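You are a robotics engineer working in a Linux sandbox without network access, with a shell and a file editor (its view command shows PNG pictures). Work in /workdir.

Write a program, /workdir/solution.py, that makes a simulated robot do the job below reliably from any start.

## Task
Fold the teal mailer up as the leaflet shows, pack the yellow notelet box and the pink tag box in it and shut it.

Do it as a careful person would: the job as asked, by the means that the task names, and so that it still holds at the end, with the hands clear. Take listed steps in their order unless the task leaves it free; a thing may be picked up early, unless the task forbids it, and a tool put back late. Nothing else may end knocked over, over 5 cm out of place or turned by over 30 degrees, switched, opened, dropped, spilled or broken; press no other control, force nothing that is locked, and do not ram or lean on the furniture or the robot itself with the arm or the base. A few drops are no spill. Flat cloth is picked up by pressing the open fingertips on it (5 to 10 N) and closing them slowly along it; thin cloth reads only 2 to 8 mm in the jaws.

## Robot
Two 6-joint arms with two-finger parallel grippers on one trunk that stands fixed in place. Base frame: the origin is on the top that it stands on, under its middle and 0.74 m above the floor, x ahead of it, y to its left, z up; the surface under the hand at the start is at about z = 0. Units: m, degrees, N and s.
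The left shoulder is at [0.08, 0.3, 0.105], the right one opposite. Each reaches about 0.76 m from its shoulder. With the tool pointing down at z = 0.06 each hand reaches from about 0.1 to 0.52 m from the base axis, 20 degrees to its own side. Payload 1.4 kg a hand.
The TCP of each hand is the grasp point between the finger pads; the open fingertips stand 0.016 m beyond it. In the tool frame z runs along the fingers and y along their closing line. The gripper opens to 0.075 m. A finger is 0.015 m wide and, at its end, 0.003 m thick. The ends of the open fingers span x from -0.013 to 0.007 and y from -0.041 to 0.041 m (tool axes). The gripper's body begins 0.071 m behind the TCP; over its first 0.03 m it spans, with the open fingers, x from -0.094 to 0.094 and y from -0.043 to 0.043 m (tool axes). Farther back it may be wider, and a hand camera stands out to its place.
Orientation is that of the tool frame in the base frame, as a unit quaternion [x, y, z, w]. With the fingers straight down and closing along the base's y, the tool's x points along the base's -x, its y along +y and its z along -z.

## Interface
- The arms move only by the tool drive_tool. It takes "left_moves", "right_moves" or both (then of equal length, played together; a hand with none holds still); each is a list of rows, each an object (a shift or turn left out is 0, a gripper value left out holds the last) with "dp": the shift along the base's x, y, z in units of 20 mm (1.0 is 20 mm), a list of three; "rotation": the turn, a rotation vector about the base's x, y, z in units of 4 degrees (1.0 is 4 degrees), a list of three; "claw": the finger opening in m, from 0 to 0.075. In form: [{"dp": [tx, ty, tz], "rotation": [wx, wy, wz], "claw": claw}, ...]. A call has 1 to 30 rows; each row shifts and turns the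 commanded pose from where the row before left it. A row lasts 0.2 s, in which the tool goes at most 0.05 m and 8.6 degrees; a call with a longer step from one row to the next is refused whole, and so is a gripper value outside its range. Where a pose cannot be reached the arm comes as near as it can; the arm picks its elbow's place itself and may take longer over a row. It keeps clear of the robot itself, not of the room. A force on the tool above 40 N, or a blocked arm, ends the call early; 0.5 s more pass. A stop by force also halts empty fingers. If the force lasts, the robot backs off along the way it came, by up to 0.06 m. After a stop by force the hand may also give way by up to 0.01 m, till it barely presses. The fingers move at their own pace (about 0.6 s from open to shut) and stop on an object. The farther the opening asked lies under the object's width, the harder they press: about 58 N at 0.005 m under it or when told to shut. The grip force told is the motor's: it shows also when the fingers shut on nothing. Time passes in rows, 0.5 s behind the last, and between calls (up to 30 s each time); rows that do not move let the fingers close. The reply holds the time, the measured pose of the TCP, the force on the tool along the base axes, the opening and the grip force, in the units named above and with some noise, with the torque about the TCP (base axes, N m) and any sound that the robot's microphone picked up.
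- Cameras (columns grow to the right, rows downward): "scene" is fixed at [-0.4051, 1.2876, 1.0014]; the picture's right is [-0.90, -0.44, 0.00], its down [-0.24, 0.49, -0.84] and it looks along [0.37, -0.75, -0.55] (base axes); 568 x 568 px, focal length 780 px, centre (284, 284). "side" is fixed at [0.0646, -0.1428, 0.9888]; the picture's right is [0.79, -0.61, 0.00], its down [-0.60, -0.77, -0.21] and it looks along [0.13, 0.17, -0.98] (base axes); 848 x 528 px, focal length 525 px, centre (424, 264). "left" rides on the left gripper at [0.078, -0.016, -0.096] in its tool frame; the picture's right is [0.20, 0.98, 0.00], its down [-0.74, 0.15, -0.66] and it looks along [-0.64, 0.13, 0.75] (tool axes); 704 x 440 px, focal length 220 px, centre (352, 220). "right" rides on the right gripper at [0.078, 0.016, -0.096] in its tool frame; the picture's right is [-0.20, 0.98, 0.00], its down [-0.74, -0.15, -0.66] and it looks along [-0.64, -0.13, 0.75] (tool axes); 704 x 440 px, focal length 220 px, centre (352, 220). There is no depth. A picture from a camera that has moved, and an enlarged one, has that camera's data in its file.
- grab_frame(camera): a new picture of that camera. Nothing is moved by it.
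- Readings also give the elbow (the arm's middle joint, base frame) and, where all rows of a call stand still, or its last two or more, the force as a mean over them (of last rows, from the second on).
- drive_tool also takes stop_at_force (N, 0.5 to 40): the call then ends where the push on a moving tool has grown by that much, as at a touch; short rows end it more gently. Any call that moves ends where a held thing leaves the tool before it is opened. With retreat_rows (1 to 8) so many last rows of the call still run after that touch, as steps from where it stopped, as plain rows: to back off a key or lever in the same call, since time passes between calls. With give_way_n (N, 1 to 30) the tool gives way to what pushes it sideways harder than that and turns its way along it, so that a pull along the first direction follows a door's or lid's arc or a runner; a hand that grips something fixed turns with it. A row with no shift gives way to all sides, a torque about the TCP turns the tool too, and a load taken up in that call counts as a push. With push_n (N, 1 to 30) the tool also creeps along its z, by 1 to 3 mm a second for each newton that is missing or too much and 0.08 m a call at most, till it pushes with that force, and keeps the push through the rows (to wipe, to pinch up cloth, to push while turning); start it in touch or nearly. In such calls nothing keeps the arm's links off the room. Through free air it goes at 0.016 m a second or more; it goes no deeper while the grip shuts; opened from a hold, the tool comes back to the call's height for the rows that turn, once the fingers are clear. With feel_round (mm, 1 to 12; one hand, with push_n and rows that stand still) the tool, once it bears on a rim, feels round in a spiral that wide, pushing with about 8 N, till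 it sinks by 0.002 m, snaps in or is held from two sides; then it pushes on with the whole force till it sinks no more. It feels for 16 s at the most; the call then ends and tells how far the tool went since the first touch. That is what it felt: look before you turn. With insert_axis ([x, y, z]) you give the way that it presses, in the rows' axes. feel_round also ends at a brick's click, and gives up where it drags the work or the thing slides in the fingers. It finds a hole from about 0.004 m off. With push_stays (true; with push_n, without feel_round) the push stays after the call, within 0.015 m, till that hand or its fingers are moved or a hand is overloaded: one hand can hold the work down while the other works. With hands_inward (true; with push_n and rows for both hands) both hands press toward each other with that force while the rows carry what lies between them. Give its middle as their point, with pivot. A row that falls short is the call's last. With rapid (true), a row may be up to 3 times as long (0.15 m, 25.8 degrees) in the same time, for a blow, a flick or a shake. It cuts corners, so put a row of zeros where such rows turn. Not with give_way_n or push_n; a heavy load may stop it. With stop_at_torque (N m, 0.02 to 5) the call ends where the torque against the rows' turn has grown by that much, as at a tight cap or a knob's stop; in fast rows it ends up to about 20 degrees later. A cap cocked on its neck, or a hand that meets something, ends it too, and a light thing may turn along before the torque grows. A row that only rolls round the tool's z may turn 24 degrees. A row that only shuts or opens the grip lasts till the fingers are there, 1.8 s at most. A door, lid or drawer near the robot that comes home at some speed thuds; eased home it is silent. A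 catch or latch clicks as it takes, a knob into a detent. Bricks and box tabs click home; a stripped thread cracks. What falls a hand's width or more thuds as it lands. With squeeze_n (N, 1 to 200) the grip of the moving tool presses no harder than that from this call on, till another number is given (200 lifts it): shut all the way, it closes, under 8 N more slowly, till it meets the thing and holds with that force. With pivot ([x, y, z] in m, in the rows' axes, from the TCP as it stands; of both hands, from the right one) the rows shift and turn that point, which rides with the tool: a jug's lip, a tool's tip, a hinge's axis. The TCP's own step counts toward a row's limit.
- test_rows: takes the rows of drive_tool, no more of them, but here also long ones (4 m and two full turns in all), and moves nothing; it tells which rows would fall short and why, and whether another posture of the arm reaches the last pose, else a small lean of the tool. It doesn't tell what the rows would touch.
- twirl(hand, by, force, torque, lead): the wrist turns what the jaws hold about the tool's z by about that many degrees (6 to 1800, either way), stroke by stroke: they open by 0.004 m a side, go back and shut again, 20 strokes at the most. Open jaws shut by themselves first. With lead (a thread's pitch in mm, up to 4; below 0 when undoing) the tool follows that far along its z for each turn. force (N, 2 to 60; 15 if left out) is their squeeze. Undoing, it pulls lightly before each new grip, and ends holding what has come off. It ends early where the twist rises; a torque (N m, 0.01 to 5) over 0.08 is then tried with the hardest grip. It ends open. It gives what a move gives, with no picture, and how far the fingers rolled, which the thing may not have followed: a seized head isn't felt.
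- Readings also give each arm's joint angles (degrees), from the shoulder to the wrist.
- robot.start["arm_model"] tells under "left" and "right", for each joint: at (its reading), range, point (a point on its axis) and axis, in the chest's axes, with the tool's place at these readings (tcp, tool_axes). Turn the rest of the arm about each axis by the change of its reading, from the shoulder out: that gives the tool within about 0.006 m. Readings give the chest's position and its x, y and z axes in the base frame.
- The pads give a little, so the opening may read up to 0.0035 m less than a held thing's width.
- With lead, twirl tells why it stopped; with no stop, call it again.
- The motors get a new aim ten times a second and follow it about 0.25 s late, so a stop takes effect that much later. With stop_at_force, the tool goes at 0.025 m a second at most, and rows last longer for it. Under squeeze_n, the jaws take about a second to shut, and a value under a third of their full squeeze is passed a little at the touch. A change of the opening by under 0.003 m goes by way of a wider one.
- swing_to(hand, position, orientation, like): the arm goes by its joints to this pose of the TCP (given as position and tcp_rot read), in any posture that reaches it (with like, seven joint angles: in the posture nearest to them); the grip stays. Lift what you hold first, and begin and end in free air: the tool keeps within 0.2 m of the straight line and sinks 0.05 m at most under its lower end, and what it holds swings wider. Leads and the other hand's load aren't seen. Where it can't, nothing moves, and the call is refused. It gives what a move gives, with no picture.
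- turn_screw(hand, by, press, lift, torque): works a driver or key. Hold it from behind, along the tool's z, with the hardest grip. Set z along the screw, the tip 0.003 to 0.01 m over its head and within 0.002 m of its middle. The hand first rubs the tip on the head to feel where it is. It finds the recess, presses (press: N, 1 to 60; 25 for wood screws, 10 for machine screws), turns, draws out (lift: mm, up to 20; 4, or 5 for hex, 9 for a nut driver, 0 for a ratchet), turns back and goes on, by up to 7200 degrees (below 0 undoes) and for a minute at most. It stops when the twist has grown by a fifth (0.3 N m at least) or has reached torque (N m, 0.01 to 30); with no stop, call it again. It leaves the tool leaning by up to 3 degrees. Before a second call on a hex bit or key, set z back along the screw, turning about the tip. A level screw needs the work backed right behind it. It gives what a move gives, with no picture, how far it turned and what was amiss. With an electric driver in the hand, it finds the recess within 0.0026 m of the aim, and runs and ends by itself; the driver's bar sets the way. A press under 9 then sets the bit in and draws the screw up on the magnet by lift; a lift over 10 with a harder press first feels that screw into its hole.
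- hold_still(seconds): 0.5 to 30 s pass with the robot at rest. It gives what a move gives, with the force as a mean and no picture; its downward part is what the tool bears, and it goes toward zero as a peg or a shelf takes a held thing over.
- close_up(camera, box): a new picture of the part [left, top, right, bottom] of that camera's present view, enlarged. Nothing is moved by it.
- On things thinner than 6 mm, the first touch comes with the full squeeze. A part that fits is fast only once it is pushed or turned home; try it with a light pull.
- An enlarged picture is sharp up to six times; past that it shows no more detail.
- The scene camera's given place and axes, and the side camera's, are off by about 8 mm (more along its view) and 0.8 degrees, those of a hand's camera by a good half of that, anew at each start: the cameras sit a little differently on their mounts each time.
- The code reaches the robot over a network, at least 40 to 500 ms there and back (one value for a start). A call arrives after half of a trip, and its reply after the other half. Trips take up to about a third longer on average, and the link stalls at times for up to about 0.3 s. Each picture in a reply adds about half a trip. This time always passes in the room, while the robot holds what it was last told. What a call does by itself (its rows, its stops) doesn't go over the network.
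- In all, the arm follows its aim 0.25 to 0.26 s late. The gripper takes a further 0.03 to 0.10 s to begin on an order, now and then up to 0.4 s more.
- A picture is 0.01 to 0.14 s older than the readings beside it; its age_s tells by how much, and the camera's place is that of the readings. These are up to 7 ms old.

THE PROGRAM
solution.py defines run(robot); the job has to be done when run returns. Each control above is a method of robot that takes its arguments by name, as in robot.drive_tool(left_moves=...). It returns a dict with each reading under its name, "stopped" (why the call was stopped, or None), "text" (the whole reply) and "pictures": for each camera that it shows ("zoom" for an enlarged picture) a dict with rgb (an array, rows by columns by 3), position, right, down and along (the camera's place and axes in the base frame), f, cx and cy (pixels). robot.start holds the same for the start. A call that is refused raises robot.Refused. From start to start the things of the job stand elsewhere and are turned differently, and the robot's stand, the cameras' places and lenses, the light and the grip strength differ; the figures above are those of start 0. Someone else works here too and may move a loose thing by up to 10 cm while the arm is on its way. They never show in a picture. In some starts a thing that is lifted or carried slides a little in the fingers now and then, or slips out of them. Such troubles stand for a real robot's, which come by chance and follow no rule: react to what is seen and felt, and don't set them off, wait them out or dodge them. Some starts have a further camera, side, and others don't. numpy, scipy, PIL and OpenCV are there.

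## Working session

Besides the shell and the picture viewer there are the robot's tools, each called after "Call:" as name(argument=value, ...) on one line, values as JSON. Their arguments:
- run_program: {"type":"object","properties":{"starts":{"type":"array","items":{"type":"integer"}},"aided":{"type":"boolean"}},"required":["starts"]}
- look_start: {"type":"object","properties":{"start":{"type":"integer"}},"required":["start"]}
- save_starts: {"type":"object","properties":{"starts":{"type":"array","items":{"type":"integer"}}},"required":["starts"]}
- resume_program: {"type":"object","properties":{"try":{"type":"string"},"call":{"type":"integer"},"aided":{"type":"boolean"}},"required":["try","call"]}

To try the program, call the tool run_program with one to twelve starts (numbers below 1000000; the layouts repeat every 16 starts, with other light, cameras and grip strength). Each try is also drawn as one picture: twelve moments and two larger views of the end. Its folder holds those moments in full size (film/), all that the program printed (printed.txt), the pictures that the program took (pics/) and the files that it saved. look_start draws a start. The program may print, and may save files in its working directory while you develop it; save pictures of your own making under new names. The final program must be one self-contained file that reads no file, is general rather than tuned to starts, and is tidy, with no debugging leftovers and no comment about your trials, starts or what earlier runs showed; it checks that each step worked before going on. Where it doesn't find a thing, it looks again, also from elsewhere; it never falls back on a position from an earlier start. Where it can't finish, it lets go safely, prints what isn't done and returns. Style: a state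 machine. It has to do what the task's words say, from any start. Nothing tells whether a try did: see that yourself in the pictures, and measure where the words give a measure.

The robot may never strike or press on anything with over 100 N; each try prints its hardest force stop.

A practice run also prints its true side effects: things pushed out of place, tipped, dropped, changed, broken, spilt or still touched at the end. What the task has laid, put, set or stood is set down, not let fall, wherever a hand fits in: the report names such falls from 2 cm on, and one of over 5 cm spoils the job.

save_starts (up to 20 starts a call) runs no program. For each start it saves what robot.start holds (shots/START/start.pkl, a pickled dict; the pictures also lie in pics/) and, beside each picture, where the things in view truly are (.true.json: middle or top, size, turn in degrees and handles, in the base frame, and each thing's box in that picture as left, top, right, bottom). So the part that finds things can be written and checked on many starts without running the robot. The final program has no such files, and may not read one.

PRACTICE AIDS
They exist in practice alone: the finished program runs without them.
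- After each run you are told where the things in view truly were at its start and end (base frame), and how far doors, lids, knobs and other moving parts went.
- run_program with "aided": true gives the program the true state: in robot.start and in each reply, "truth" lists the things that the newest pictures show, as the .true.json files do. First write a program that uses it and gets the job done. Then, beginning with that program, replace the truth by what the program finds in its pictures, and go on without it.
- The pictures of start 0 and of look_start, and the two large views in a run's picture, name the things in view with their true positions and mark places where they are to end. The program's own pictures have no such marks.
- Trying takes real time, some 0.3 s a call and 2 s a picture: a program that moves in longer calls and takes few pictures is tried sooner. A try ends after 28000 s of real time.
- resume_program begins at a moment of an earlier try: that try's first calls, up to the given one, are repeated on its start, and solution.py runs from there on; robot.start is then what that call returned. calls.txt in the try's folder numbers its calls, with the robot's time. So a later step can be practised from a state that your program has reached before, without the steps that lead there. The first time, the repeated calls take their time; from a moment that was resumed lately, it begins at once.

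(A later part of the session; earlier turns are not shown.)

```bash
cd /workdir
sed -n '/^class Packing/,$p' src/i_pack.py; grep -n "box\|room \|^==" runs/083_start106/printed.txt | head -12 | cut -c1-100; ls runs/083_start111/pics | wc -l; grep -n "grab_frame" runs/083_start111/calls.txt | awk '$0~/13[0-3][0-9]\.[0-9]/' | head -5 | cut -c1-120
```

```text
class Packing(Sides):
    """Picks the boxes up across their width and sets them down."""

    def move_plan(self, name, lies, goals, tried=(), rather=None, kinds=GRASPS):
        """The roomiest way to carry a box from where it lies to one of the goals, or None."""
        flips = np.eye(4), pose(R=turn(EZ, 180))
        plates = [plate for other, plate in self.room.plates.items() if other not in BOXES]
        resting = {hand: self.room.stances(hand, [rest_pose(arm)], 0) for hand, arm in self.body.arms.items()}

        def room(hand, T, opening):
            """The lid gives way, so the hand may brush it."""
            stances = self.room.stances(hand, [T, shifted(T, 0.075 * EZ)], opening)
            return min(ROOMY, self.room.gap(stances, plates, resting[partner(hand)]),
                       self.room.gap(stances, self.card(names=TALL)) + 0.02)

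        plans = [(-1, None)]
        for shares, tilts, leans in kinds:
            starts = [lies @ flip @ pose(abs(lean) / 4 * MM * EZ, turn(EX, lean)) for lean in leans for flip in flips]
            for hand, share, tilt in product(HANDS, shares, tilts):
                G = at((share * BOXES[name][0] / MM, 0, 4), tool(1, tilt))
                start, first = best_of(starts, lambda T: room(hand, T @ G, WIDE) - T[2, 3] + lies[2, 3])
                if first > 0 and goals:
                    goal, second = best_of([goal @ flip for goal in goals for flip in flips],
                                           lambda T: room(hand, T @ G, BOXES[name][1] + 0.008))
                    worth = (min(first, second) + 0.3 * (first + second) + 0.005 * (hand == rather) - 0.012 * abs(share) -
                             0.008 * sum(hand == other.hand and np.allclose(G, other.grasp) for other in tried))
                    plans += [(worth, Carry(min(first, second), hand, G, start, goal))] * int(second > 0)
            if any(plan.room > 0.009 for _, plan in plans[1:]):
                break
        return max(plans, key=lambda plan: plan[0])[1]

    def nudge_plan(self, name, goals):
        """The push after which a box is easiest to take, or else nearest: the hand, its poses and the box's place."""
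        lies, size = self.room.plates[name][0], BOXES[name]
        others = [plate for other, plate in self.room.plates.items() if other != name] + self.card()
        plans = [(-1, None)]
        for k, share in product(range(4), (0, 0.35, -0.35)):
            out = turn(EZ, 90 * k) @ EX
            point = (size[k % 2] / 2 + 0.004) * out + share * size[1 - k % 2] * np.cross(EZ, out)
            shift = -0.05 * lies[:3, :3] @ out
            end = pushed(lies, size, point, shift)
            corners = np.c_[carry(end, np.c_[rectangle(*size[:2]), [0] * 4]), [0] * 4]
            if not self.room.on_table(end[:3, 3]) or min(
                    [plate_gap(corners, *plate) for plate in others] + [post_gap(corners)] +
                    [base_gap(corners, arm.foot) for arm in self.body.arms.values()]) < 0.004:
                continue
            tips = carry(lies, point) + np.outer((-0.45, 0, 0.5, 1), shift) + 0.006 * EZ
            tips = np.vstack([tips[0] + 0.03 * EZ, tips])

            def room(option):
                stances = self.room.stances(*option, 0)
                return min(ROOMY, self.room.gap(stances, others),
                           self.room.gap(stances and stances[:2], [self.room.plates[name]]))

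            (hand, poses), free = best_of([(hand, [fingertips(arm, tip, tilt, roll) for tip in tips])
                                           for hand, arm in self.body.arms.items() for tilt in (0, 15, -12, 35, 60)
                                           for roll in (0, 90, -90)], room)
            if free > 0.004:
                after = self.move_plan(name, end, goals, kinds=GRASPS[:2])
                away = np.linalg.norm(end[:3, 3] - rest_pose(self.body.arms[hand])[:3, 3])
                plans.append(((after.room if after else 0) + 0.3 * free - 0.1 * away, (hand, poses, end)))
        return max(plans, key=lambda plan: plan[0])[1]

    def nudge(self, name, goals):
        """Pushes a box that lies awkwardly, if a hand can. Tells whether it did."""
        plan = self.nudge_plan(name, goals)
        if plan:
            hand, (above, *poses) = plan[0], [inverse(self.place) @ T for T in plan[1]]
            self.note(f"room to nudge {hand} to {np.round(plan[2][:2, 3], 3).tolist()}")
            self.rest(partner(hand))
            self.travel(hand, above, 0.0, still=1)
            self.slide(hand, *poses, speed=0.007, leeway=0.06)
            self.room.plates[name] = box_plate(name, plan[2])
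            self.leave(hand, unit(poses[0][:3, 3] - poses[-1][:3, 3]) * 8, 40 * EZ)
        return bool(plan)

    def sight_box(self, name, goals, tried):
        """Brings a hand over a box and sees that it still lies there. Returns the plan for moving it, or None."""
        plan = self.move_plan(name, self.room.plates[name][0], goals, tried)
        for attempt in range(4):
            if not plan:
                return None
            before, hand = plan, plan.hand
            self.rest(partner(hand))
            self.travel(hand, inverse(self.place) @ shifted(plan.start @ plan.grasp, 0.075 * EZ), WIDE, still=1)
            lies = box_place([self.view(hand)], name.split()[0], BOXES[name])
            if lies is None:
                poses = close_poses(self.body.arms[hand], plan.start[:3, 3])
                self.find_boxes([name], self.views_from(hand, poses[::3]))
            else:
                self.room.plates[name] = box_plate(name, lies)
            plan = self.move_plan(name, self.room.plates[name][0], goals, tried, hand)
            if plan and plan.hand == hand and (lies is not None or attempt):
                self.note(f"box seen {lies is not None} off {np.round(gap(before.start, plan.start)[[0, 1, 5]] * [1000, 1000, 57])}")
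                if np.abs(gap(before.start, plan.start) / np.repeat((0.025, 0.5), 3)).max() < 1:
                    return plan
        raise Trouble(f"the {name} does not stay in sight")

    def carry_box(self, name, hand, G, start, goal):
        arm, width = self.body.arms[hand], BOXES[name][1]
        taken, put = inverse(self.place) @ start @ G, inverse(self.place) @ goal @ G
        self.travel(hand, shifted(taken, 0.045 * EZ), WIDE)
        self.slide(hand, taken, speed=0.01, still=1, leeway=0.008)
        self.trace(hand, [taken] * 5, np.linspace(WIDE, width - 0.008, 5), still=2, leeway=0.01)
        self.note(f"grasp {arm.width}", hand)
        if abs(arm.width + 0.002 - width) > 0.005:
            raise Trouble(f"the {hand} hand missed the {name}")
        del self.room.plates[name]
        arm.needs = width - 0.0065
        self.slide(hand, shifted(taken, 0.03 * EZ))
        _, corners, height = box_plate(name, goal)
        arm.load = np.c_[carry(inverse(G), np.c_[0.85 * corners, [height / 2] * 4]), [0.6 * height] * 4]
        self.travel(hand, shifted(put, (0.09 - goal[2, 3] if goal[2, 3] else 0.03) * EZ))
        self.note(f"over {arm.width}", hand)
        self.slide(hand, shifted(put, 0.012 * EZ), speed=0.012)
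        self.trace(hand, [shifted(put, z * MM * EZ) for z in (9, 6, 3, 1, -1, -2)], still=1)
        self.note("down", hand)
        self.room.plates[name] = box_plate(name, goal)

    def move_box(self, name, goals):
        """Takes a box to one of the goals. If it is missed or slips out, it is sought and taken again."""
        tried = []
        for attempt in range(8):
            if attempt or name not in self.room.plates:
                self.find_boxes([name], [])
            plan = self.sight_box(name, goals, tried)
            if (not plan or plan.room < 0.004 + 0.003 * len(tried)) and attempt < 6 and self.nudge(name, goals):
                continue
            if not plan:
                raise Trouble(f"the {name} is out of reach")
            self.note(f"{plan.hand} room {plan.room * 1000:.0f} tilt {np.degrees(np.arccos(-plan.grasp[2, 2])):.0f} lean {plan.start[2, 3] > 0}")
            tried.append(plan)
            try:
                self.carry_box(name, *plan[1:])
                return
            except Trouble as trouble:
                print(trouble)
            finally:
                self.body.arms[plan.hand].load = Arm.load
                self.leave(plan.hand, (0, 0, max(10, 70 - self.tip(plan.hand)[2])), claw=BOXES[name][1] + 0.009)
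        raise Trouble(f"the {name} could not be moved")

    def pack(self, name):
        self.move_box(name, [self.place @ pose((0, 0.001, stack_height(name)))])
        del self.room.plates[name]

    def lies_inside(self, name, views):
        """Whether the views show the box's colour in the mailer, over a good part of its top."""
        seen = table_map(views, name.split()[0], stack_height(name) + BOXES[name][2])
        cells = np.stack(np.meshgrid(MAP_X, MAP_Y, [0], indexing="ij"), -1)[seen[..., None] > 0]
        inside = (np.abs(carry(inverse(self.place), cells)[:, :2]) < (0.08, 0.055)).all(1)
        self.note(f"inside {inside.sum() * CELL ** 2 / BOXES[name][:2].prod():.2f}")
        return inside.sum() * CELL ** 2 > 0.4 * BOXES[name][:2].prod()
1:== survey
3:278s goal 0.180 table [[0.0, -0.4], [0.83, 0.41]] ['leaflet', 'prop', 'yellow notelet box', 'pink 
4:== clear
5:278s room to nudge right to [0.185, -0.175]
6:clear: the yellow notelet box is out of reach
7:== clear
8:== bring
9:427s room for 5 shoves, leaving 0.08
10:427s room left pin [120. -30.] tip [-78. 246.] by -15 (20, 0)
18:== bring
19:506s room for 5 shoves, leaving 0.03
20:506s room right pin [-120.   30.] tip [-142.  -82.] by 30 (35, 90)
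444
457:457 1320.5 s grab_frame
460:460 1328.2 s grab_frame
463:463 1334.7 s grab_frame
465:465 1339.2 s grab_frame
```

```bash
cd /workdir; sed -n '1,/^class Packing/p' src/i_pack.py; grep -n "COLOURS\|def white_point" -A9 src/e_sight.py | head -60
```

```text
# ---------------------------------------------------------------- the two boxes

# Kinds of grasps, the plainest first: how far along the box as a share of its length, the tilts and the leans.
GRASPS = (([0], (10, 0, 18, 25, 33, -12), [0]),
          ((0.25, -0.25), (10, 0, 18, 25, 33, -12), [0]),
          ((0, 0.15, -0.15, 0.33, -0.33), (5, 14, 22, -6, 45, 58), (0, 8, -8)))
Carry = namedtuple("Carry", "room hand grasp start goal")


def stack_height(name):
    """How high a box lies in the mailer, on those that go in before it."""
    return CARD * MM + sum(size[2] for size in list(BOXES.values())[:list(BOXES).index(name)])


def pushed(T, size, point, shift):
    """Where a box gets to when one of its points is pushed by a shift."""
    for step in [shift / 5] * 5:
        lever = T[:3, :3] @ point
        angle = np.cross(lever, step)[2] / (0.07 * size[:2] @ size[:2] + lever @ lever)
        T = pose(T[:3, 3] + step - angle * np.cross(EZ, lever), spin(EZ, angle) @ T[:3, :3])
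    return T


class Packing(Sides):
14:def white_point(pictures):
15-    """A camera's colour cast, from the greyish things that fill most of its pictures."""
16-    rgb = np.vstack([picture["rgb"][::5, ::5].reshape(-1, 3) for picture in pictures]).astype(float)
17-    rgb = rgb[(rgb.min(1) > 50) & (rgb.max(1) < 245) & (rgb.min(1) > 0.68 * rgb.max(1))]
18-    return np.median(rgb / rgb.mean(1, keepdims=True), 0) if len(rgb) else np.ones(3)
19-
20-
21-def colour_layers(rgb):
22-    """How much each pixel has of each colour: 0 on grey and wood, about 1 on the thing. Plain is not dark nor glare."""
23-    r, g, b = cv2.split(cv2.GaussianBlur(rgb.astype(np.float32), (0, 0), 0.7))
```

```bash
cd /workdir && wc -l src/*.py && cat src/j_lid.py && cat buildn.py build.py
```

```text
   116 src/a_base.py
   264 src/b_arm.py
    98 src/c_mailer.py
   223 src/d_room.py
   319 src/e_sight.py
   139 src/f_hands.py
   182 src/f_look.py
   219 src/g_walls.py
   110 src/h_sides.py
   178 src/i_pack.py
   195 src/j_lid.py
   164 src/k_shove.py
   254 src/l_job.py
  2461 total


# ---------------------------------------------------------------- the lid

AJAR = 40                                    # degrees from upright at which the lid is held for its flap to be folded
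LAG = 0.01                                   # how far the hand may stay behind as it steers the flap in
# As a wing is rolled: the way out, the heights of the two fingertips, and the force inward and forward.
WING_STAGES = np.array([(110, -28, -28, 0, 0), (108, -4, -6, 0, 1), (106, 16, -4, 1, 4), (98, 27, -6, 2, 3),
                        (80, 31, -9, 3, 1), (60, 28, -11, 2, -1), (54, 15, -7, 0, -1), (54, 1.5, 1.5, 0, 0)])


def lid_pose(lean, wall=85):
    """Where the lid has gone from the flat blank when it leans forward by this angle from upright."""
    return panel_poses({"back wall": wall, "lid": lean + 90 - wall})["lid"]


def wing_grip(side, u=54, front=3.0, rear=0.0, s=50, way=25):
    """The jaws astride the lid's side, their tips at these heights (mm) over its outer face."""
    return shifted(grip_on(side * u, LID_FOLD + s, 90 - side * (90 - way), -side), (front + rear - CARD) / 2 * MM * EZ)


def wing_path(side, stages, lid, s=50):
    """The poses, openings and forces that take the jaws through these stages."""
    steps = between(stages, 4)
    return ([lid @ wing_grip(side, *step[:3], s) for step in steps], (steps[:, 1] - steps[:, 2]) * MM,
            np.c_[-side * steps[:, 3], np.zeros(len(steps)), steps[:, 4]] @ lid[:3, :3].T)


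def ridge_grip(lean, tuck, r, s):
    """The right hand astride the tuck flap's fold, its fingertips r and s (mm) from it: its pose and opening."""
    lid = lid_pose(lean)
    front = carry(lid @ about("tuck flap", tuck), np.array([15, TUCK_FOLD + r, 0]) * MM)
    rear = carry(lid, np.array([15, TUCK_FOLD - s, 0]) * MM)
    across = rear - front
    R = tool(1, 40, np.degrees(np.arctan2(across[2], across[1])))
    return at((front + rear) / 2 / MM, R), np.linalg.norm(across) - 0.002


def backstop(v, z=35):
    return at((18, v, z), tool(-1, 52, -8))


class Lid(Packing):
    """Folds the wings and the tuck flap and shuts the lid."""

    def hold_lid(self, side):
        """Pinches the upright lid across its flat wing. Returns the grip on the flat blank."""
        grip = wing_grip(side, 60)
        self.pinch(HAND_AT[side], panel_poses(self.folds)["lid"] @ grip)
        return grip

    def roll_wing(self, side, held):
        """One finger rolls the wing over, the other comes behind the lid, and they pinch the two together."""
        hand = HAND_AT[side]

        def lid():
            return self.here(partner(hand)) @ inverse(held)

        for _ in range(3):
            self.travel(hand, lid() @ wing_grip(side, *WING_STAGES[0, :3]), 0.0)
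            for first, last in ((0, 2), (2, 3), (3, 5), (5, 7)):
                self.trace(hand, *wing_path(side, WING_STAGES[first:last + 1], lid()))
            self.trace(hand, [lid() @ wing_grip(side)] * 2, [0, 0], still=1)
            self.note(f"width {self.body.arms[hand].width}", hand)
            if self.holds(hand, 2):
                self.folds[wing_name(side)] = 172
                return inverse(lid()) @ self.here(hand)
            self.leave_lid(side)
        raise Trouble(f"the {wing_name(side)} did not fold")

    def leave_lid(self, side):
        hand = HAND_AT[side]
        self.withdraw(hand, -100 * self.here(hand)[:3, 2], claw=0.04)

    def fold_wings(self):
        """Each hand holds the lid while the other folds its wing. Returns their grips and the lid's lean."""
        right = self.roll_wing(1, self.hold_lid(-1))
        self.leave_lid(-1)
        self.slide("right", lid_pose(-5) @ right, speed=0.004)
        return {"left": self.roll_wing(-1, right), "right": right}, -5

    def take_lid(self):
        """Both hands pinch the lid anew across its folded wings. Returns their grips and its lean."""
        lid = panel_poses(self.folds)["lid"]
        stages = np.vstack([(112, 29, -12, 0, 0), (88, 29, -12, 0, 0), WING_STAGES[5:]])
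        paths = {HAND_AT[side]: wing_path(side, stages, lid, 64) for side in SIDES}
        for hand, (poses, claws, _) in paths.items():
            self.travel(hand, poses[0], claws[0])
        self.run(*({hand: path[k] for hand, path in paths.items()} for k in range(3)), still=3)
        self.note(f"widths {[arm.width for arm in self.body.arms.values()]}", "left")
        if not all(self.holds(hand, 2) for hand in HANDS):
            raise Trouble("the hands missed the lid")
        self.folds.update({wing_name(side): 172 for side in SIDES})
        lean = self.folds["back wall"] + self.folds["lid"] - 90
        return {hand: inverse(lid) @ self.here(hand) for hand in HANDS}, lean

    def set_ajar(self, grips, lean):
        """Both hands lean the lid until its wings are in the mailer. Returns the grip of the left one, which stays."""
        leans = np.linspace(lean, AJAR, int(abs(AJAR - lean) / 3) + 2)
        self.run({hand: [lid_pose(a) @ G for a in leans] for hand, G in grips.items()},
                 pushes={hand: -1.5 * EZ for hand in HANDS})
        self.folds["lid"] = AJAR + 5
        self.leave_lid(1)
        self.folds[wing_name(1)] = 100
        return self.sight_lid(grips["left"])

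    def sight_lid(self, held):
        """Measures where the mailer and its held lid have got to. Returns the left hand's true grip."""
        views = self.views_from("right", [perch(self.body.arms["right"], *numbers) for numbers in PERCHES[::-1]])
        fit, place, folds = fit_mailer(views + [self.view("left")], self.place, self.folds)
        self.note(f"sight {fit.hits}/{fit.wanted} {[round(folds[k]) for k in ('back wall', 'lid', 'tuck flap')]}")
        if fit.hits < 80 or fit.share() < 0.65:
            return held
        self.place, self.folds["tuck flap"] = place, folds["tuck flap"]
        self.note("sighted")
        return inverse(panel_poses(folds)["lid"]) @ self.here("left")

    def roll_tuck(self, held):
        """One finger rolls the tuck flap over until the jaws are astride its fold. Returns the lid's lean."""
        lid, R = lid_pose(AJAR), ridge_grip(AJAR, 115, 38, 42)[0][:3, :3]

        def moved():
            return self.here("left") @ inverse(lid @ held)

        def finger(angle, over=2):
            """Its pose, opening and force at an angle of the flap."""
            flap = lid @ about("tuck flap", angle)
            radius, claw, force, down = (np.interp(angle, (0, 15, 50, 75, 95, 116), values) for values in (
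                (40, 39, 31, 30, 36, 41), (40, 46, 58, 62, 58, 43), (2, 7, 6, 4, 3, 2), (0, 0, 0, 0, 0.5, 2)))
            point = carry(flap, np.array([15, TUCK_FOLD + radius, -over]) * MM) / MM
            return moved() @ at(point, R, -EY, claw * MM), claw * MM, force * flap[:3, 2] - down * EZ

        angle = self.folds["tuck flap"]
        self.travel("right", *finger(angle, 25)[:2])
        self.slide("right", finger(angle)[0], speed=0.008)
        self.folds["tuck flap"] = 60
        for _ in range(7):
            goal = min(angle + 32, 116)
            poses, claws, forces = zip(*[finger(a) for a in np.linspace(angle, goal, 7)[1:]])
            self.trace("right", poses, claws, forces)
            _, along, over = carry(inverse(moved() @ lid), self.tip("right", -EY) * MM) / MM
            angle = np.degrees(np.arctan2(over, along - TUCK_FOLD))
            self.note(f"tuck {angle:.0f} r {np.hypot(over, along - TUCK_FOLD):.0f}", "right")
            if goal == 116:
                break
        if angle < 90:
            raise Trouble("the tuck flap did not fold")
        hinge, motion = carry(lid, LID_FOLD * MM * EY), moved()
        self.place = self.place @ flat_pose(*(carry(motion, hinge) - turn(EZ, np.degrees(yaw_of(motion))) @ hinge)[:2],
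                                            yaw_of(motion))
        self.folds["tuck flap"] = 108
        self.leave_lid(-1)
        self.folds[wing_name(-1)] = 100
        return AJAR + np.degrees(gap(np.eye(4), motion)[3])

    def shut_lid(self, lean):
        """Against the left hand behind the mailer, the right one steers the flap in and presses the lid home."""
        self.travel("left", backstop(97, 45), 0.0)
        self.slide("left", backstop(81), speed=0.008)
        self.trace("left", [backstop(v) for v in (78, 75, 73, 71, 70, 70)], push=np.outer((0, 1, 2, 2, 3, 3), -EY))
        self.note("backed", "left")
        poses, claws = zip(*[ridge_grip(*step) for step in between(
            [(min(lean, 50), 115, 38, 42), (52, 115, 38, 44), (62, 113, 36, 46), (68, 108, 30, 46), (75, 102, 23, 46)], 4)])
        self.trace("right", poses, claws, [(0, 2, -4)] * len(poses), still=1)
        self.note("entered", "right")
        if gap(poses[-1], self.here("right"))[:3] @ (0, 1, 1) > LAG:
            self.folds.update({"lid": AJAR, "tuck flap": 60})
            raise Trouble("the tuck flap did not go in")
        self.withdraw("left", (0, 15, 0), (-50, 10, 50))
        # the height of the rear fingertip, the hand's lean, the opening and the force
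        steps = between([(76, 14, 46, 3), (72, 2, 58, 4), (66, -8, 58, 5), (60, -11, 58, 7), (59, -11, 58, 9)], 3)
        self.trace("right", [at((15, 0, z), tool(1, 40, a), EY, claw * MM) for z, a, claw, _ in steps],
                   steps[:, 2] * MM, np.outer(steps[:, 3], -EZ), still=1)
        self.note("pressed", "right")
        self.wait(15)
        self.withdraw("right", (0, 0, 50))
        self.folds.update({"back wall": 87, "lid": 95, "tuck flap": 85})

    def square_up(self):
        """Presses the front and back walls toward each other until they stay upright."""
        def finger(end, v, z=35):
            return at((5 * end, v * end, z), tool(-end, 55, -8 * end))

        def both(steps):
            return {HAND_AT[-end]: [finger(end, v) for v in steps] for end in ENDS}

        for end in (1, -1):
            self.travel(HAND_AT[-end], finger(end, 90, 45), 0.0)
        steps = 85, 80, 76, 73, 70, 68, 66, 64, 63, 63
        force = np.interp(steps, (63, 72), (5, 0))
        self.run(both(steps), pushes={HAND_AT[-end]: np.outer(force, -end * EY) for end in ENDS}, still=1)
        self.wait(20)
        self.run(both((66, 72, 80, 90)))
        for hand in HANDS:
            self.leave(hand)
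"self-contained build that keeps the progress notes"
import glob,ast
text=''.join(open(f).read() for f in sorted(glob.glob('/workdir/src/*.py')))
text=text[:text.index('def run(robot):')]+'''class Noted(Job):
    def note(self, text, hand=None):
        print(f"{self.body.reply['clock']:.0f}s", text[:110], *(["t%.0f,%.0f,%.0f" % tuple(self.tip(hand))] if hand else []))

    def look(self, views=()):
        views = super().look(views)
        self.note("LOOK " + " ".join("".join(w[0] for w in n.split()) + f"{v:.0f}" for n, v in self.folds.items() if abs(v) > 9))
        self.note(f"at {self.place[0, 3] * 1000:.0f},{self.place[1, 3] * 1000:.0f},{np.degrees(yaw_of(self.place)):.0f}")
        return views

    def attempt(self, state):
        if self.body.reply["clock"] > 2100:
            return None
        if state.__name__ != "assess":
            print("==", state.__name__)
        return super().attempt(state)


def run(robot):
    Noted(robot).work()
'''
ast.parse(text); open('/workdir/solution.py','w').write(text)
"joins src into solution.py without the dev notes"
import glob,re,sys,ast
head='''"""Folds the teal mailer, packs the two boxes in it and shuts it.

The hands' cameras find the flat blank and the boxes, and the blank, whose outline is known, serves to measure what the
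arms' readings miss. A state machine then works through the leaflet's steps. After each step a model of the mailer is
laid on new pictures, and the first step that it does not show done comes next.
"""

'''
text=head+''.join(open(f).read() for f in sorted(glob.glob('/workdir/src/*.py')))
lines=[l for l in text.split('\n') if 'self.note(' not in l and not l.rstrip().endswith('# dev')]
text=re.sub(r'\n{4,}','\n\n\n','\n'.join(lines)); ast.parse(text)
open(sys.argv[1] if len(sys.argv)>1 else '/workdir/solution.py','w').write(text); print(len(lines),'lines; longest',max(map(len,lines)))
```

```bash
cd /workdir && cat src/i_pack.py src/l_job.py; ls runs/083_start111/pics | tail -80 | head -100
```

```text
# ---------------------------------------------------------------- the two boxes

# Kinds of grasps, the plainest first: how far along the box as a share of its length, the tilts and the leans.
GRASPS = (([0], (10, 0, 18, 25, 33, -12), [0]),
          ((0.25, -0.25), (10, 0, 18, 25, 33, -12), [0]),
          ((0, 0.15, -0.15, 0.33, -0.33), (5, 14, 22, -6, 45, 58), (0, 8, -8)))
Carry = namedtuple("Carry", "room hand grasp start goal")


def stack_height(name):
    """How high a box lies in the mailer, on those that go in before it."""
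    return CARD * MM + sum(size[2] for size in list(BOXES.values())[:list(BOXES).index(name)])


def pushed(T, size, point, shift):
    """Where a box gets to when one of its points is pushed by a shift."""
    for step in [shift / 5] * 5:
        lever = T[:3, :3] @ point
        angle = np.cross(lever, step)[2] / (0.07 * size[:2] @ size[:2] + lever @ lever)
        T = pose(T[:3, 3] + step - angle * np.cross(EZ, lever), spin(EZ, angle) @ T[:3, :3])
    return T


class Packing(Sides):
    """Picks the boxes up across their width and sets them down."""

    def move_plan(self, name, lies, goals, tried=(), rather=None, kinds=GRASPS):
        """The roomiest way to carry a box from where it lies to one of the goals, or None."""
        flips = np.eye(4), pose(R=turn(EZ, 180))
        plates = [plate for other, plate in self.room.plates.items() if other not in BOXES]
        resting = {hand: self.room.stances(hand, [rest_pose(arm)], 0) for hand, arm in self.body.arms.items()}

        def room(hand, T, opening):
            """The lid gives way, so the hand may brush it."""
            stances = self.room.stances(hand, [T, shifted(T, 0.075 * EZ)], opening)
            return min(ROOMY, self.room.gap(stances, plates, resting[partner(hand)]),
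                       self.room.gap(stances, self.card(names=TALL)) + 0.02)

        plans = [(-1, None)]
        for shares, tilts, leans in kinds:
            starts = [lies @ flip @ pose(abs(lean) / 4 * MM * EZ, turn(EX, lean)) for lean in leans for flip in flips]
            for hand, share, tilt in product(HANDS, shares, tilts):
                G = at((share * BOXES[name][0] / MM, 0, 4), tool(1, tilt))
                start, first = best_of(starts, lambda T: room(hand, T @ G, WIDE) - T[2, 3] + lies[2, 3])
                if first > 0 and goals:
                    goal, second = best_of([goal @ flip for goal in goals for flip in flips],
                                           lambda T: room(hand, T @ G, BOXES[name][1] + 0.008))
                    worth = (min(first, second) + 0.3 * (first + second) + 0.005 * (hand == rather) - 0.012 * abs(share) -
                             0.008 * sum(hand == other.hand and np.allclose(G, other.grasp) for other in tried))
                    plans += [(worth, Carry(min(first, second), hand, G, start, goal))] * int(second > 0)
            if any(plan.room > 0.009 for _, plan in plans[1:]):
                break
        return max(plans, key=lambda plan: plan[0])[1]

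    def nudge_plan(self, name, goals):
        """The push after which a box is easiest to take, or else nearest: the hand, its poses and the box's place."""
        lies, size = self.room.plates[name][0], BOXES[name]
        others = [plate for other, plate in self.room.plates.items() if other != name] + self.card()
        plans = [(-1, None)]
        for k, share in product(range(4), (0, 0.35, -0.35)):
            out = turn(EZ, 90 * k) @ EX
            point = (size[k % 2] / 2 + 0.004) * out + share * size[1 - k % 2] * np.cross(EZ, out)
            shift = -0.05 * lies[:3, :3] @ out
            end = pushed(lies, size, point, shift)
            corners = np.c_[carry(end, np.c_[rectangle(*size[:2]), [0] * 4]), [0] * 4]
            if not self.room.on_table(end[:3, 3]) or min(
                    [plate_gap(corners, *plate) for plate in others] + [post_gap(corners)] +
                    [base_gap(corners, arm.foot) for arm in self.body.arms.values()]) < 0.004:
                continue
            tips = carry(lies, point) + np.outer((-0.45, 0, 0.5, 1), shift) + 0.006 * EZ
            tips = np.vstack([tips[0] + 0.03 * EZ, tips])

            def room(option):
                stances = self.room.stances(*option, 0)
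                return min(ROOMY, self.room.gap(stances, others),
                           self.room.gap(stances and stances[:2], [self.room.plates[name]]))

            (hand, poses), free = best_of([(hand, [fingertips(arm, tip, tilt, roll) for tip in tips])
                                           for hand, arm in self.body.arms.items() for tilt in (0, 15, -12, 35, 60)
                                           for roll in (0, 90, -90)], room)
            if free > 0.004:
                after = self.move_plan(name, end, goals, kinds=GRASPS[:2])
                away = np.linalg.norm(end[:3, 3] - rest_pose(self.body.arms[hand])[:3, 3])
                plans.append(((after.room if after else 0) + 0.3 * free - 0.1 * away, (hand, poses, end)))
        return max(plans, key=lambda plan: plan[0])[1]

    def nudge(self, name, goals):
        """Pushes a box that lies awkwardly, if a hand can. Tells whether it did."""
        plan = self.nudge_plan(name, goals)
        if plan:
            hand, (above, *poses) = plan[0], [inverse(self.place) @ T for T in plan[1]]
            self.note(f"room to nudge {hand} to {np.round(plan[2][:2, 3], 3).tolist()}")
            self.rest(partner(hand))
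            self.travel(hand, above, 0.0, still=1)
            self.slide(hand, *poses, speed=0.007, leeway=0.06)
            self.room.plates[name] = box_plate(name, plan[2])
            self.leave(hand, unit(poses[0][:3, 3] - poses[-1][:3, 3]) * 8, 40 * EZ)
        return bool(plan)

    def sight_box(self, name, goals, tried):
        """Brings a hand over a box and sees that it still lies there. Returns the plan for moving it, or None."""
        plan = self.move_plan(name, self.room.plates[name][0], goals, tried)
        for attempt in range(4):
            if not plan:
                return None
            before, hand = plan, plan.hand
            self.rest(partner(hand))
            self.travel(hand, inverse(self.place) @ shifted(plan.start @ plan.grasp, 0.075 * EZ), WIDE, still=1)
            lies = box_place([self.view(hand)], name.split()[0], BOXES[name])
            if lies is None:
                poses = close_poses(self.body.arms[hand], plan.start[:3, 3])
                self.find_boxes([name], self.views_from(hand, poses[::3]))
            else:
                self.room.plates[name] = box_plate(name, lies)
            plan = self.move_plan(name, self.room.plates[name][0], goals, tried, hand)
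            if plan and plan.hand == hand and (lies is not None or attempt):
                self.note(f"box seen {lies is not None} off {np.round(gap(before.start, plan.start)[[0, 1, 5]] * [1000, 1000, 57])}")
                if np.abs(gap(before.start, plan.start) / np.repeat((0.025, 0.5), 3)).max() < 1:
                    return plan
        raise Trouble(f"the {name} does not stay in sight")

    def carry_box(self, name, hand, G, start, goal):
        arm, width = self.body.arms[hand], BOXES[name][1]
        taken, put = inverse(self.place) @ start @ G, inverse(self.place) @ goal @ G
        self.travel(hand, shifted(taken, 0.045 * EZ), WIDE)
        self.slide(hand, taken, speed=0.01, still=1, leeway=0.008)
        self.trace(hand, [taken] * 5, np.linspace(WIDE, width - 0.008, 5), still=2, leeway=0.01)
        self.note(f"grasp {arm.width}", hand)
        if abs(arm.width + 0.002 - width) > 0.005:
            raise Trouble(f"the {hand} hand missed the {name}")
        del self.room.plates[name]
        arm.needs = width - 0.0065
        self.slide(hand, shifted(taken, 0.03 * EZ))
        _, corners, height = box_plate(name, goal)
        arm.load = np.c_[carry(inverse(G), np.c_[0.85 * corners, [height / 2] * 4]), [0.6 * height] * 4]
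        self.travel(hand, shifted(put, (0.09 - goal[2, 3] if goal[2, 3] else 0.03) * EZ))
        self.note(f"over {arm.width}", hand)
        self.slide(hand, shifted(put, 0.012 * EZ), speed=0.012)
        self.trace(hand, [shifted(put, z * MM * EZ) for z in (9, 6, 3, 1, -1, -2)], still=1)
        self.note("down", hand)
        self.room.plates[name] = box_plate(name, goal)

    def move_box(self, name, goals):
        """Takes a box to one of the goals. If it is missed or slips out, it is sought and taken again."""
        tried = []
        for attempt in range(8):
            if attempt or name not in self.room.plates:
                self.find_boxes([name], [])
            plan = self.sight_box(name, goals, tried)
            if (not plan or plan.room < 0.004 + 0.003 * len(tried)) and attempt < 6 and self.nudge(name, goals):
                continue
            if not plan:
                raise Trouble(f"the {name} is out of reach")
            self.note(f"{plan.hand} room {plan.room * 1000:.0f} tilt {np.degrees(np.arccos(-plan.grasp[2, 2])):.0f} lean {plan.start[2, 3] > 0}")
            tried.append(plan)
            try:
                self.carry_box(name, *plan[1:])
                return
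            except Trouble as trouble:
                print(trouble)
            finally:
                self.body.arms[plan.hand].load = Arm.load
                self.leave(plan.hand, (0, 0, max(10, 70 - self.tip(plan.hand)[2])), claw=BOXES[name][1] + 0.009)
        raise Trouble(f"the {name} could not be moved")

    def pack(self, name):
        self.move_box(name, [self.place @ pose((0, 0.001, stack_height(name)))])
        del self.room.plates[name]

    def lies_inside(self, name, views):
        """Whether the views show the box's colour in the mailer, over a good part of its top."""
        seen = table_map(views, name.split()[0], stack_height(name) + BOXES[name][2])
        cells = np.stack(np.meshgrid(MAP_X, MAP_Y, [0], indexing="ij"), -1)[seen[..., None] > 0]
        inside = (np.abs(carry(inverse(self.place), cells)[:, :2]) < (0.08, 0.055)).all(1)
        self.note(f"inside {inside.sum() * CELL ** 2 / BOXES[name][:2].prod():.2f}")
        return inside.sum() * CELL ** 2 > 0.4 * BOXES[name][:2].prod()


# ---------------------------------------------------------------- the job

PATIENCE = {"assess": 50, "bring": 14, "centre": 4, "front_ear": 6, "side_wall": 6, "fill": 5, "shut": 4}


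class Job(Shoving):
    """A state machine: each state does one step, sees how it went and returns the state to go on with."""

    def __init__(self, robot):
        super().__init__(robot)
        self.tries = Counter()
        self.goal = None                     # where the flat blank is to lie
        self.packed = []

    def work(self):
        state = self.survey
        while state:
            state = self.attempt(state)
        self.free_hands()
        missing = self.missing()
        print("Not done: " + "; ".join(missing) + "." if missing else "The mailer is folded, packed and shut.")

    def attempt(self, state):
        """Runs a state, unless it has had all its tries. After trouble the hands let go and things are looked at anew."""
        name = state.__name__
        self.tries[name] += 1
        if self.tries[name] > PATIENCE.get(name, 3):
            return None
        try:
            return state()
        except (Trouble, self.robot.Refused, np.linalg.LinAlgError) as trouble:
            print(f"{name}: {trouble}")
            self.free_hands()
            if name in ("survey", "clear", "bring", "settle"):
                return state
            return self.search if name in ("assess", "search") else self.assess

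    def free_hands(self):
        """Opens the jaws, draws them back along the fingers and takes both hands to rest."""
        self.folds.update({name: min(angle, 100) for name, angle in self.folds.items()}, floor=0)
        for hand, arm in self.body.arms.items():
            arm.load, arm.needs = Arm.load, Arm.needs
        for hand, arm in self.body.arms.items():
            try:
                if np.abs(gap(self.body.where(hand), rest_pose(arm))).max() > 0.03:
                    self.back_out(hand)
                self.rest(hand)
            except (Trouble, self.robot.Refused):
                with suppress(self.robot.Refused):
                    self.body.swing(hand, rest_pose(arm))

    def missing(self):
        walls = [name for name in PANELS if name.endswith(("ear", "front wall", "back wall", "outer wall"))]
        return ([f"the {name} is not folded" for name in walls if self.measured[name] < FOLDED] +
                [f"the {name} is not packed" for name in BOXES if name not in self.packed] +
                ["the lid is not shut"] * int(self.measured["lid"] < FOLDED))

    def survey(self):
        for hand, arm in self.body.arms.items():
            self.body.swing(hand, perch(arm, *SURVEY[0]))
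        views = self.find_blank()
        self.note("found")
        self.room.plates.update(leaflet_plates(views, self.card()))
        self.find_boxes(BOXES, views)
        views += self.look_round([], carry(self.place, (0, 0.03, 0)))
        self.calibrate(views, self.place)
        self.room.plates.update(leaflet_plates(views, self.card()))
        self.find_boxes(BOXES, views)
        self.choose_place()
        return self.clear

    def choose_place(self):
        """Takes the table to reach as far as the things on it, and finds room ahead for the flat blank."""
        points = [carry(T, np.c_[corners, np.zeros(len(corners))]) for T, corners, _ in self.card() + self.things()]
        points = np.vstack(points + [[(0, -0.4, 0), (0.1, 0.4, 0)]])[:, :2]
        self.room.table = points.min(0), points.max(0) + 0.008
        self.room.widen(np.vstack([points] + [self.room.plates[name][0][:2, 3] + (0, side * 0.17)
                                              for name in BOXES for side in SIDES]))
        fixed = [plate for name, plate in self.room.plates.items() if name not in BOXES]
        for x in np.arange(min(0.18, self.room.table[1][0] - 0.125), 0.09, -0.01):
            self.goal = flat_pose(x, 0, -np.pi / 2)
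            if self.blank_gap([self.goal], fixed) > 0.012:
                break
        self.note(f"goal {x:.3f} table {np.round(self.room.table, 2).tolist()} {list(self.room.plates)}")

    def in_the_way(self, name, T):
        turned = yaw_of(inverse(self.place) @ self.goal)
        middles = np.linspace(carry(self.place, MIDDLE), carry(self.goal, MIDDLE), 12)
        places = [flat_pose(x, y, yaw_of(self.place) + k / 11 * turned) @ pose(-MIDDLE)
                  for k, (x, y, _) in enumerate(middles)]
        gaps = [self.blank_gap(part, [box_plate(name, T)]) for part in (places[:1], places)]
        return gaps[1] < min(0.012, gaps[0] - 0.002) or np.linalg.norm(T[:3, 3] - carry(self.goal, MIDDLE)) < 0.3

    def free_spots(self, name):
        others = [plate for other, plate in self.room.plates.items() if other != name] + self.card()
        spots = [flat_pose(x, side * y, 0) for x in (0.26, 0.22) for y in (0.37, 0.34, 0.31) for side in SIDES]
        return [T for T in spots if self.room.on_table(T[:3, 3] + 0.03 * EX) and not self.in_the_way(name, T) and
                min(plate_gap(np.r_[T[:3, 3], 0.065][None], *plate) for plate in others) > 0]

    def clear(self):
        """Sets aside a box that lies where the blank has to go."""
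        self.find_boxes([name for name in BOXES if name not in self.room.plates], [])
        for name in BOXES:
            if self.in_the_way(name, self.room.plates[name][0]):
                self.move_box(name, self.free_spots(name))
        return self.bring

    def bring(self):
        """Slides the flat blank on toward lying square ahead, its lid away from the robot."""
        if remoteness(self.place, self.goal) < 0.18 + 0.02 * self.tries["bring"]:
            return self.settle
        hand, lever, angle, posture = self.shove_plan(self.goal)
        wanted = pivoted(self.place, PINS[lever], angle)
        try:
            self.shove(hand, lever, angle, posture)
        except Trouble as trouble:
            print(trouble)
        self.free_hands()
        self.find_again()
        self.slips[hand, TIPS[lever].tobytes()] += remoteness(self.place, wanted) > 0.25
        return self.bring

    def find_again(self):
        """Measures where the flat blank has got to."""
        try:
            self.look()
        except Trouble:
            self.find_blank()
        self.folds = dict.fromkeys(PANELS, 0.0)
        self.measured = dict(self.folds)

    def settle(self):
        """Sets the arms by the blank once more, where they are going to work."""
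        views = self.look_round([PERCHES[0], PERCHES[1], SURVEY[0]], carry(self.place, (0, 0.03, 0)))
        counts = self.calibrate(views, self.place)
        self.note(f"calibrated {counts}")
        if min(counts) < 4:
            self.find_again()
            return self.bring
        return self.first_ear

    def assess(self):
        return self.next_step(self.look())

    def search(self):
        """Looks for the mailer from other places, and farther from where it was."""
        views = self.look_round(SURVEY)
        self.place = likeliest_place(views, self.place, self.folds)
        return self.next_step(self.look(views))

    def next_step(self, views):
        """The first step that is not done."""
        folds = self.folds
        back_ears, front_ears = ([folds[ear_name(side, end)] for side in SIDES] for end in (1, -1))
        walls = [folds[strip_names(side)[0]] for side in SIDES]
        if max(walls) < LIFTED:
            if max(back_ears) < FOLDED:
                return self.first_ear
            if min(back_ears) < FOLDED or folds["front wall"] < LIFTED or folds["back wall"] < 30:
                return self.walls
            if folds["front wall"] < 70:
                return self.front_wall
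            if min(front_ears) < FOLDED:
                return self.front_ear
            if folds["front wall"] < 80:
                return self.upright
        if folds["lid"] < LIFTED and remoteness(self.place, WORK_PLACE) > 0.2 + 0.05 * self.tries["centre"]:
            return self.centre
        if min(walls) < FOLDED:
            return self.side_wall
        self.packed += [name for name in BOXES if name not in self.packed + list(self.room.plates) and
                        self.lies_inside(name, views)]
        if len(self.packed) < len(BOXES):
            return self.fill
        if folds["lid"] < FOLDED:
            return self.shut
        return None if self.tries["finish"] else self.finish

    def first_ear(self):
        self.fold_handle()
        return self.assess

    def walls(self):
        side = max(SIDES, key=lambda side: self.folds[ear_name(side, 1)])
        self.raise_walls(HAND_AT[side], side)
        self.let_go(HAND_AT[side])
        self.rest(HAND_AT[-side])
        return self.assess

    def front_wall(self):
        self.hold_floor(-1, 10, 25)
        self.crease_front(1)
        self.leave("left")
        return self.assess

    def front_ear(self):
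        side = 1 if self.folds[ear_name(1, -1)] < FOLDED else -1
        self.hold_floor(-side)
        self.fold_front_ear(side)
        if side < 0:
            self.nudge_front(side)
        self.leave(HAND_AT[side])
        self.leave(HAND_AT[-side])
        return self.assess

    def upright(self):
        self.hold_floor(1)
        self.nudge_front(-1)
        for hand in HANDS:
            self.leave(hand)
        return self.assess

    def centre(self):
        """Takes the mailer back to where the hands have room to work on it."""
        done = [side for side in SIDES if self.folds[strip_names(side)[0]] > FOLDED]
        side = max(done or SIDES, key=lambda side: -side * self.place[1, 3])
        if done:
            self.drag(HAND_AT[side], self.hold_side_wall(side), WORK_PLACE)
            self.leave_wall(side)
        else:
            self.drag(HAND_AT[side], self.hold_back_wall(side), WORK_PLACE)
            self.let_go(HAND_AT[side], 0.02)
        return self.assess

    def side_wall(self):
        side = 1 if self.folds[strip_names(1)[0]] < FOLDED else -1
        if self.folds[strip_names(-side)[0]] < FOLDED:
            self.roll_strip(side, self.hold_back_wall(-side), lambda: self.let_go(HAND_AT[-side], 0.02))
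        else:
            self.roll_strip(side, self.hold_side_wall(-side), lambda: self.leave_wall(-side))
        self.leave_wall(side)
        return self.assess

    def fill(self):
        self.pack(next(name for name in BOXES if name not in self.packed))
        return self.assess

    def shut(self):
        folded = min(self.folds[wing_name(side)] for side in SIDES) > FOLDED
        grips, lean = self.take_lid() if folded else self.fold_wings()
        self.shut_lid(self.roll_tuck(self.set_ajar(grips, lean)))
        for hand in HANDS:
            self.rest(hand)
        return self.assess

    def finish(self):
        self.square_up()
        return self.assess


def run(robot):
    Job(robot).work()
741_left.json
741_left.png
743_left.json
743_left.png
745_left.json
745_left.png
747_left.json
747_left.png
749_left.json
749_left.png
752_left.json
752_left.png
754_left.json
754_left.png
757_right.json
757_right.png
759_right.json
759_right.png
762_right.json
762_right.png
764_right.json
764_right.png
767_left.json
767_left.png
769_left.json
769_left.png
772_left.json
772_left.png
775_left.json
775_left.png
778_right.json
778_right.png
780_right.json
780_right.png
784_right.json
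784_right.png
787_right.json
787_right.png
789_scene.json
789_scene.png
791_left.json
791_left.png
793_left.json
793_left.png
795_left.json
795_left.png
797_left.json
797_left.png
799_left.json
799_left.png
802_left.json
802_left.png
804_left.json
804_left.png
808_right.json
808_right.png
810_right.json
810_right.png
813_right.json
813_right.png
815_right.json
815_right.png
818_left.json
818_left.png
820_left.json
820_left.png
823_left.json
823_left.png
826_left.json
826_left.png
830_right.json
830_right.png
832_right.json
832_right.png
836_right.json
836_right.png
839_right.json
839_right.png
841_scene.json
841_scene.png
```

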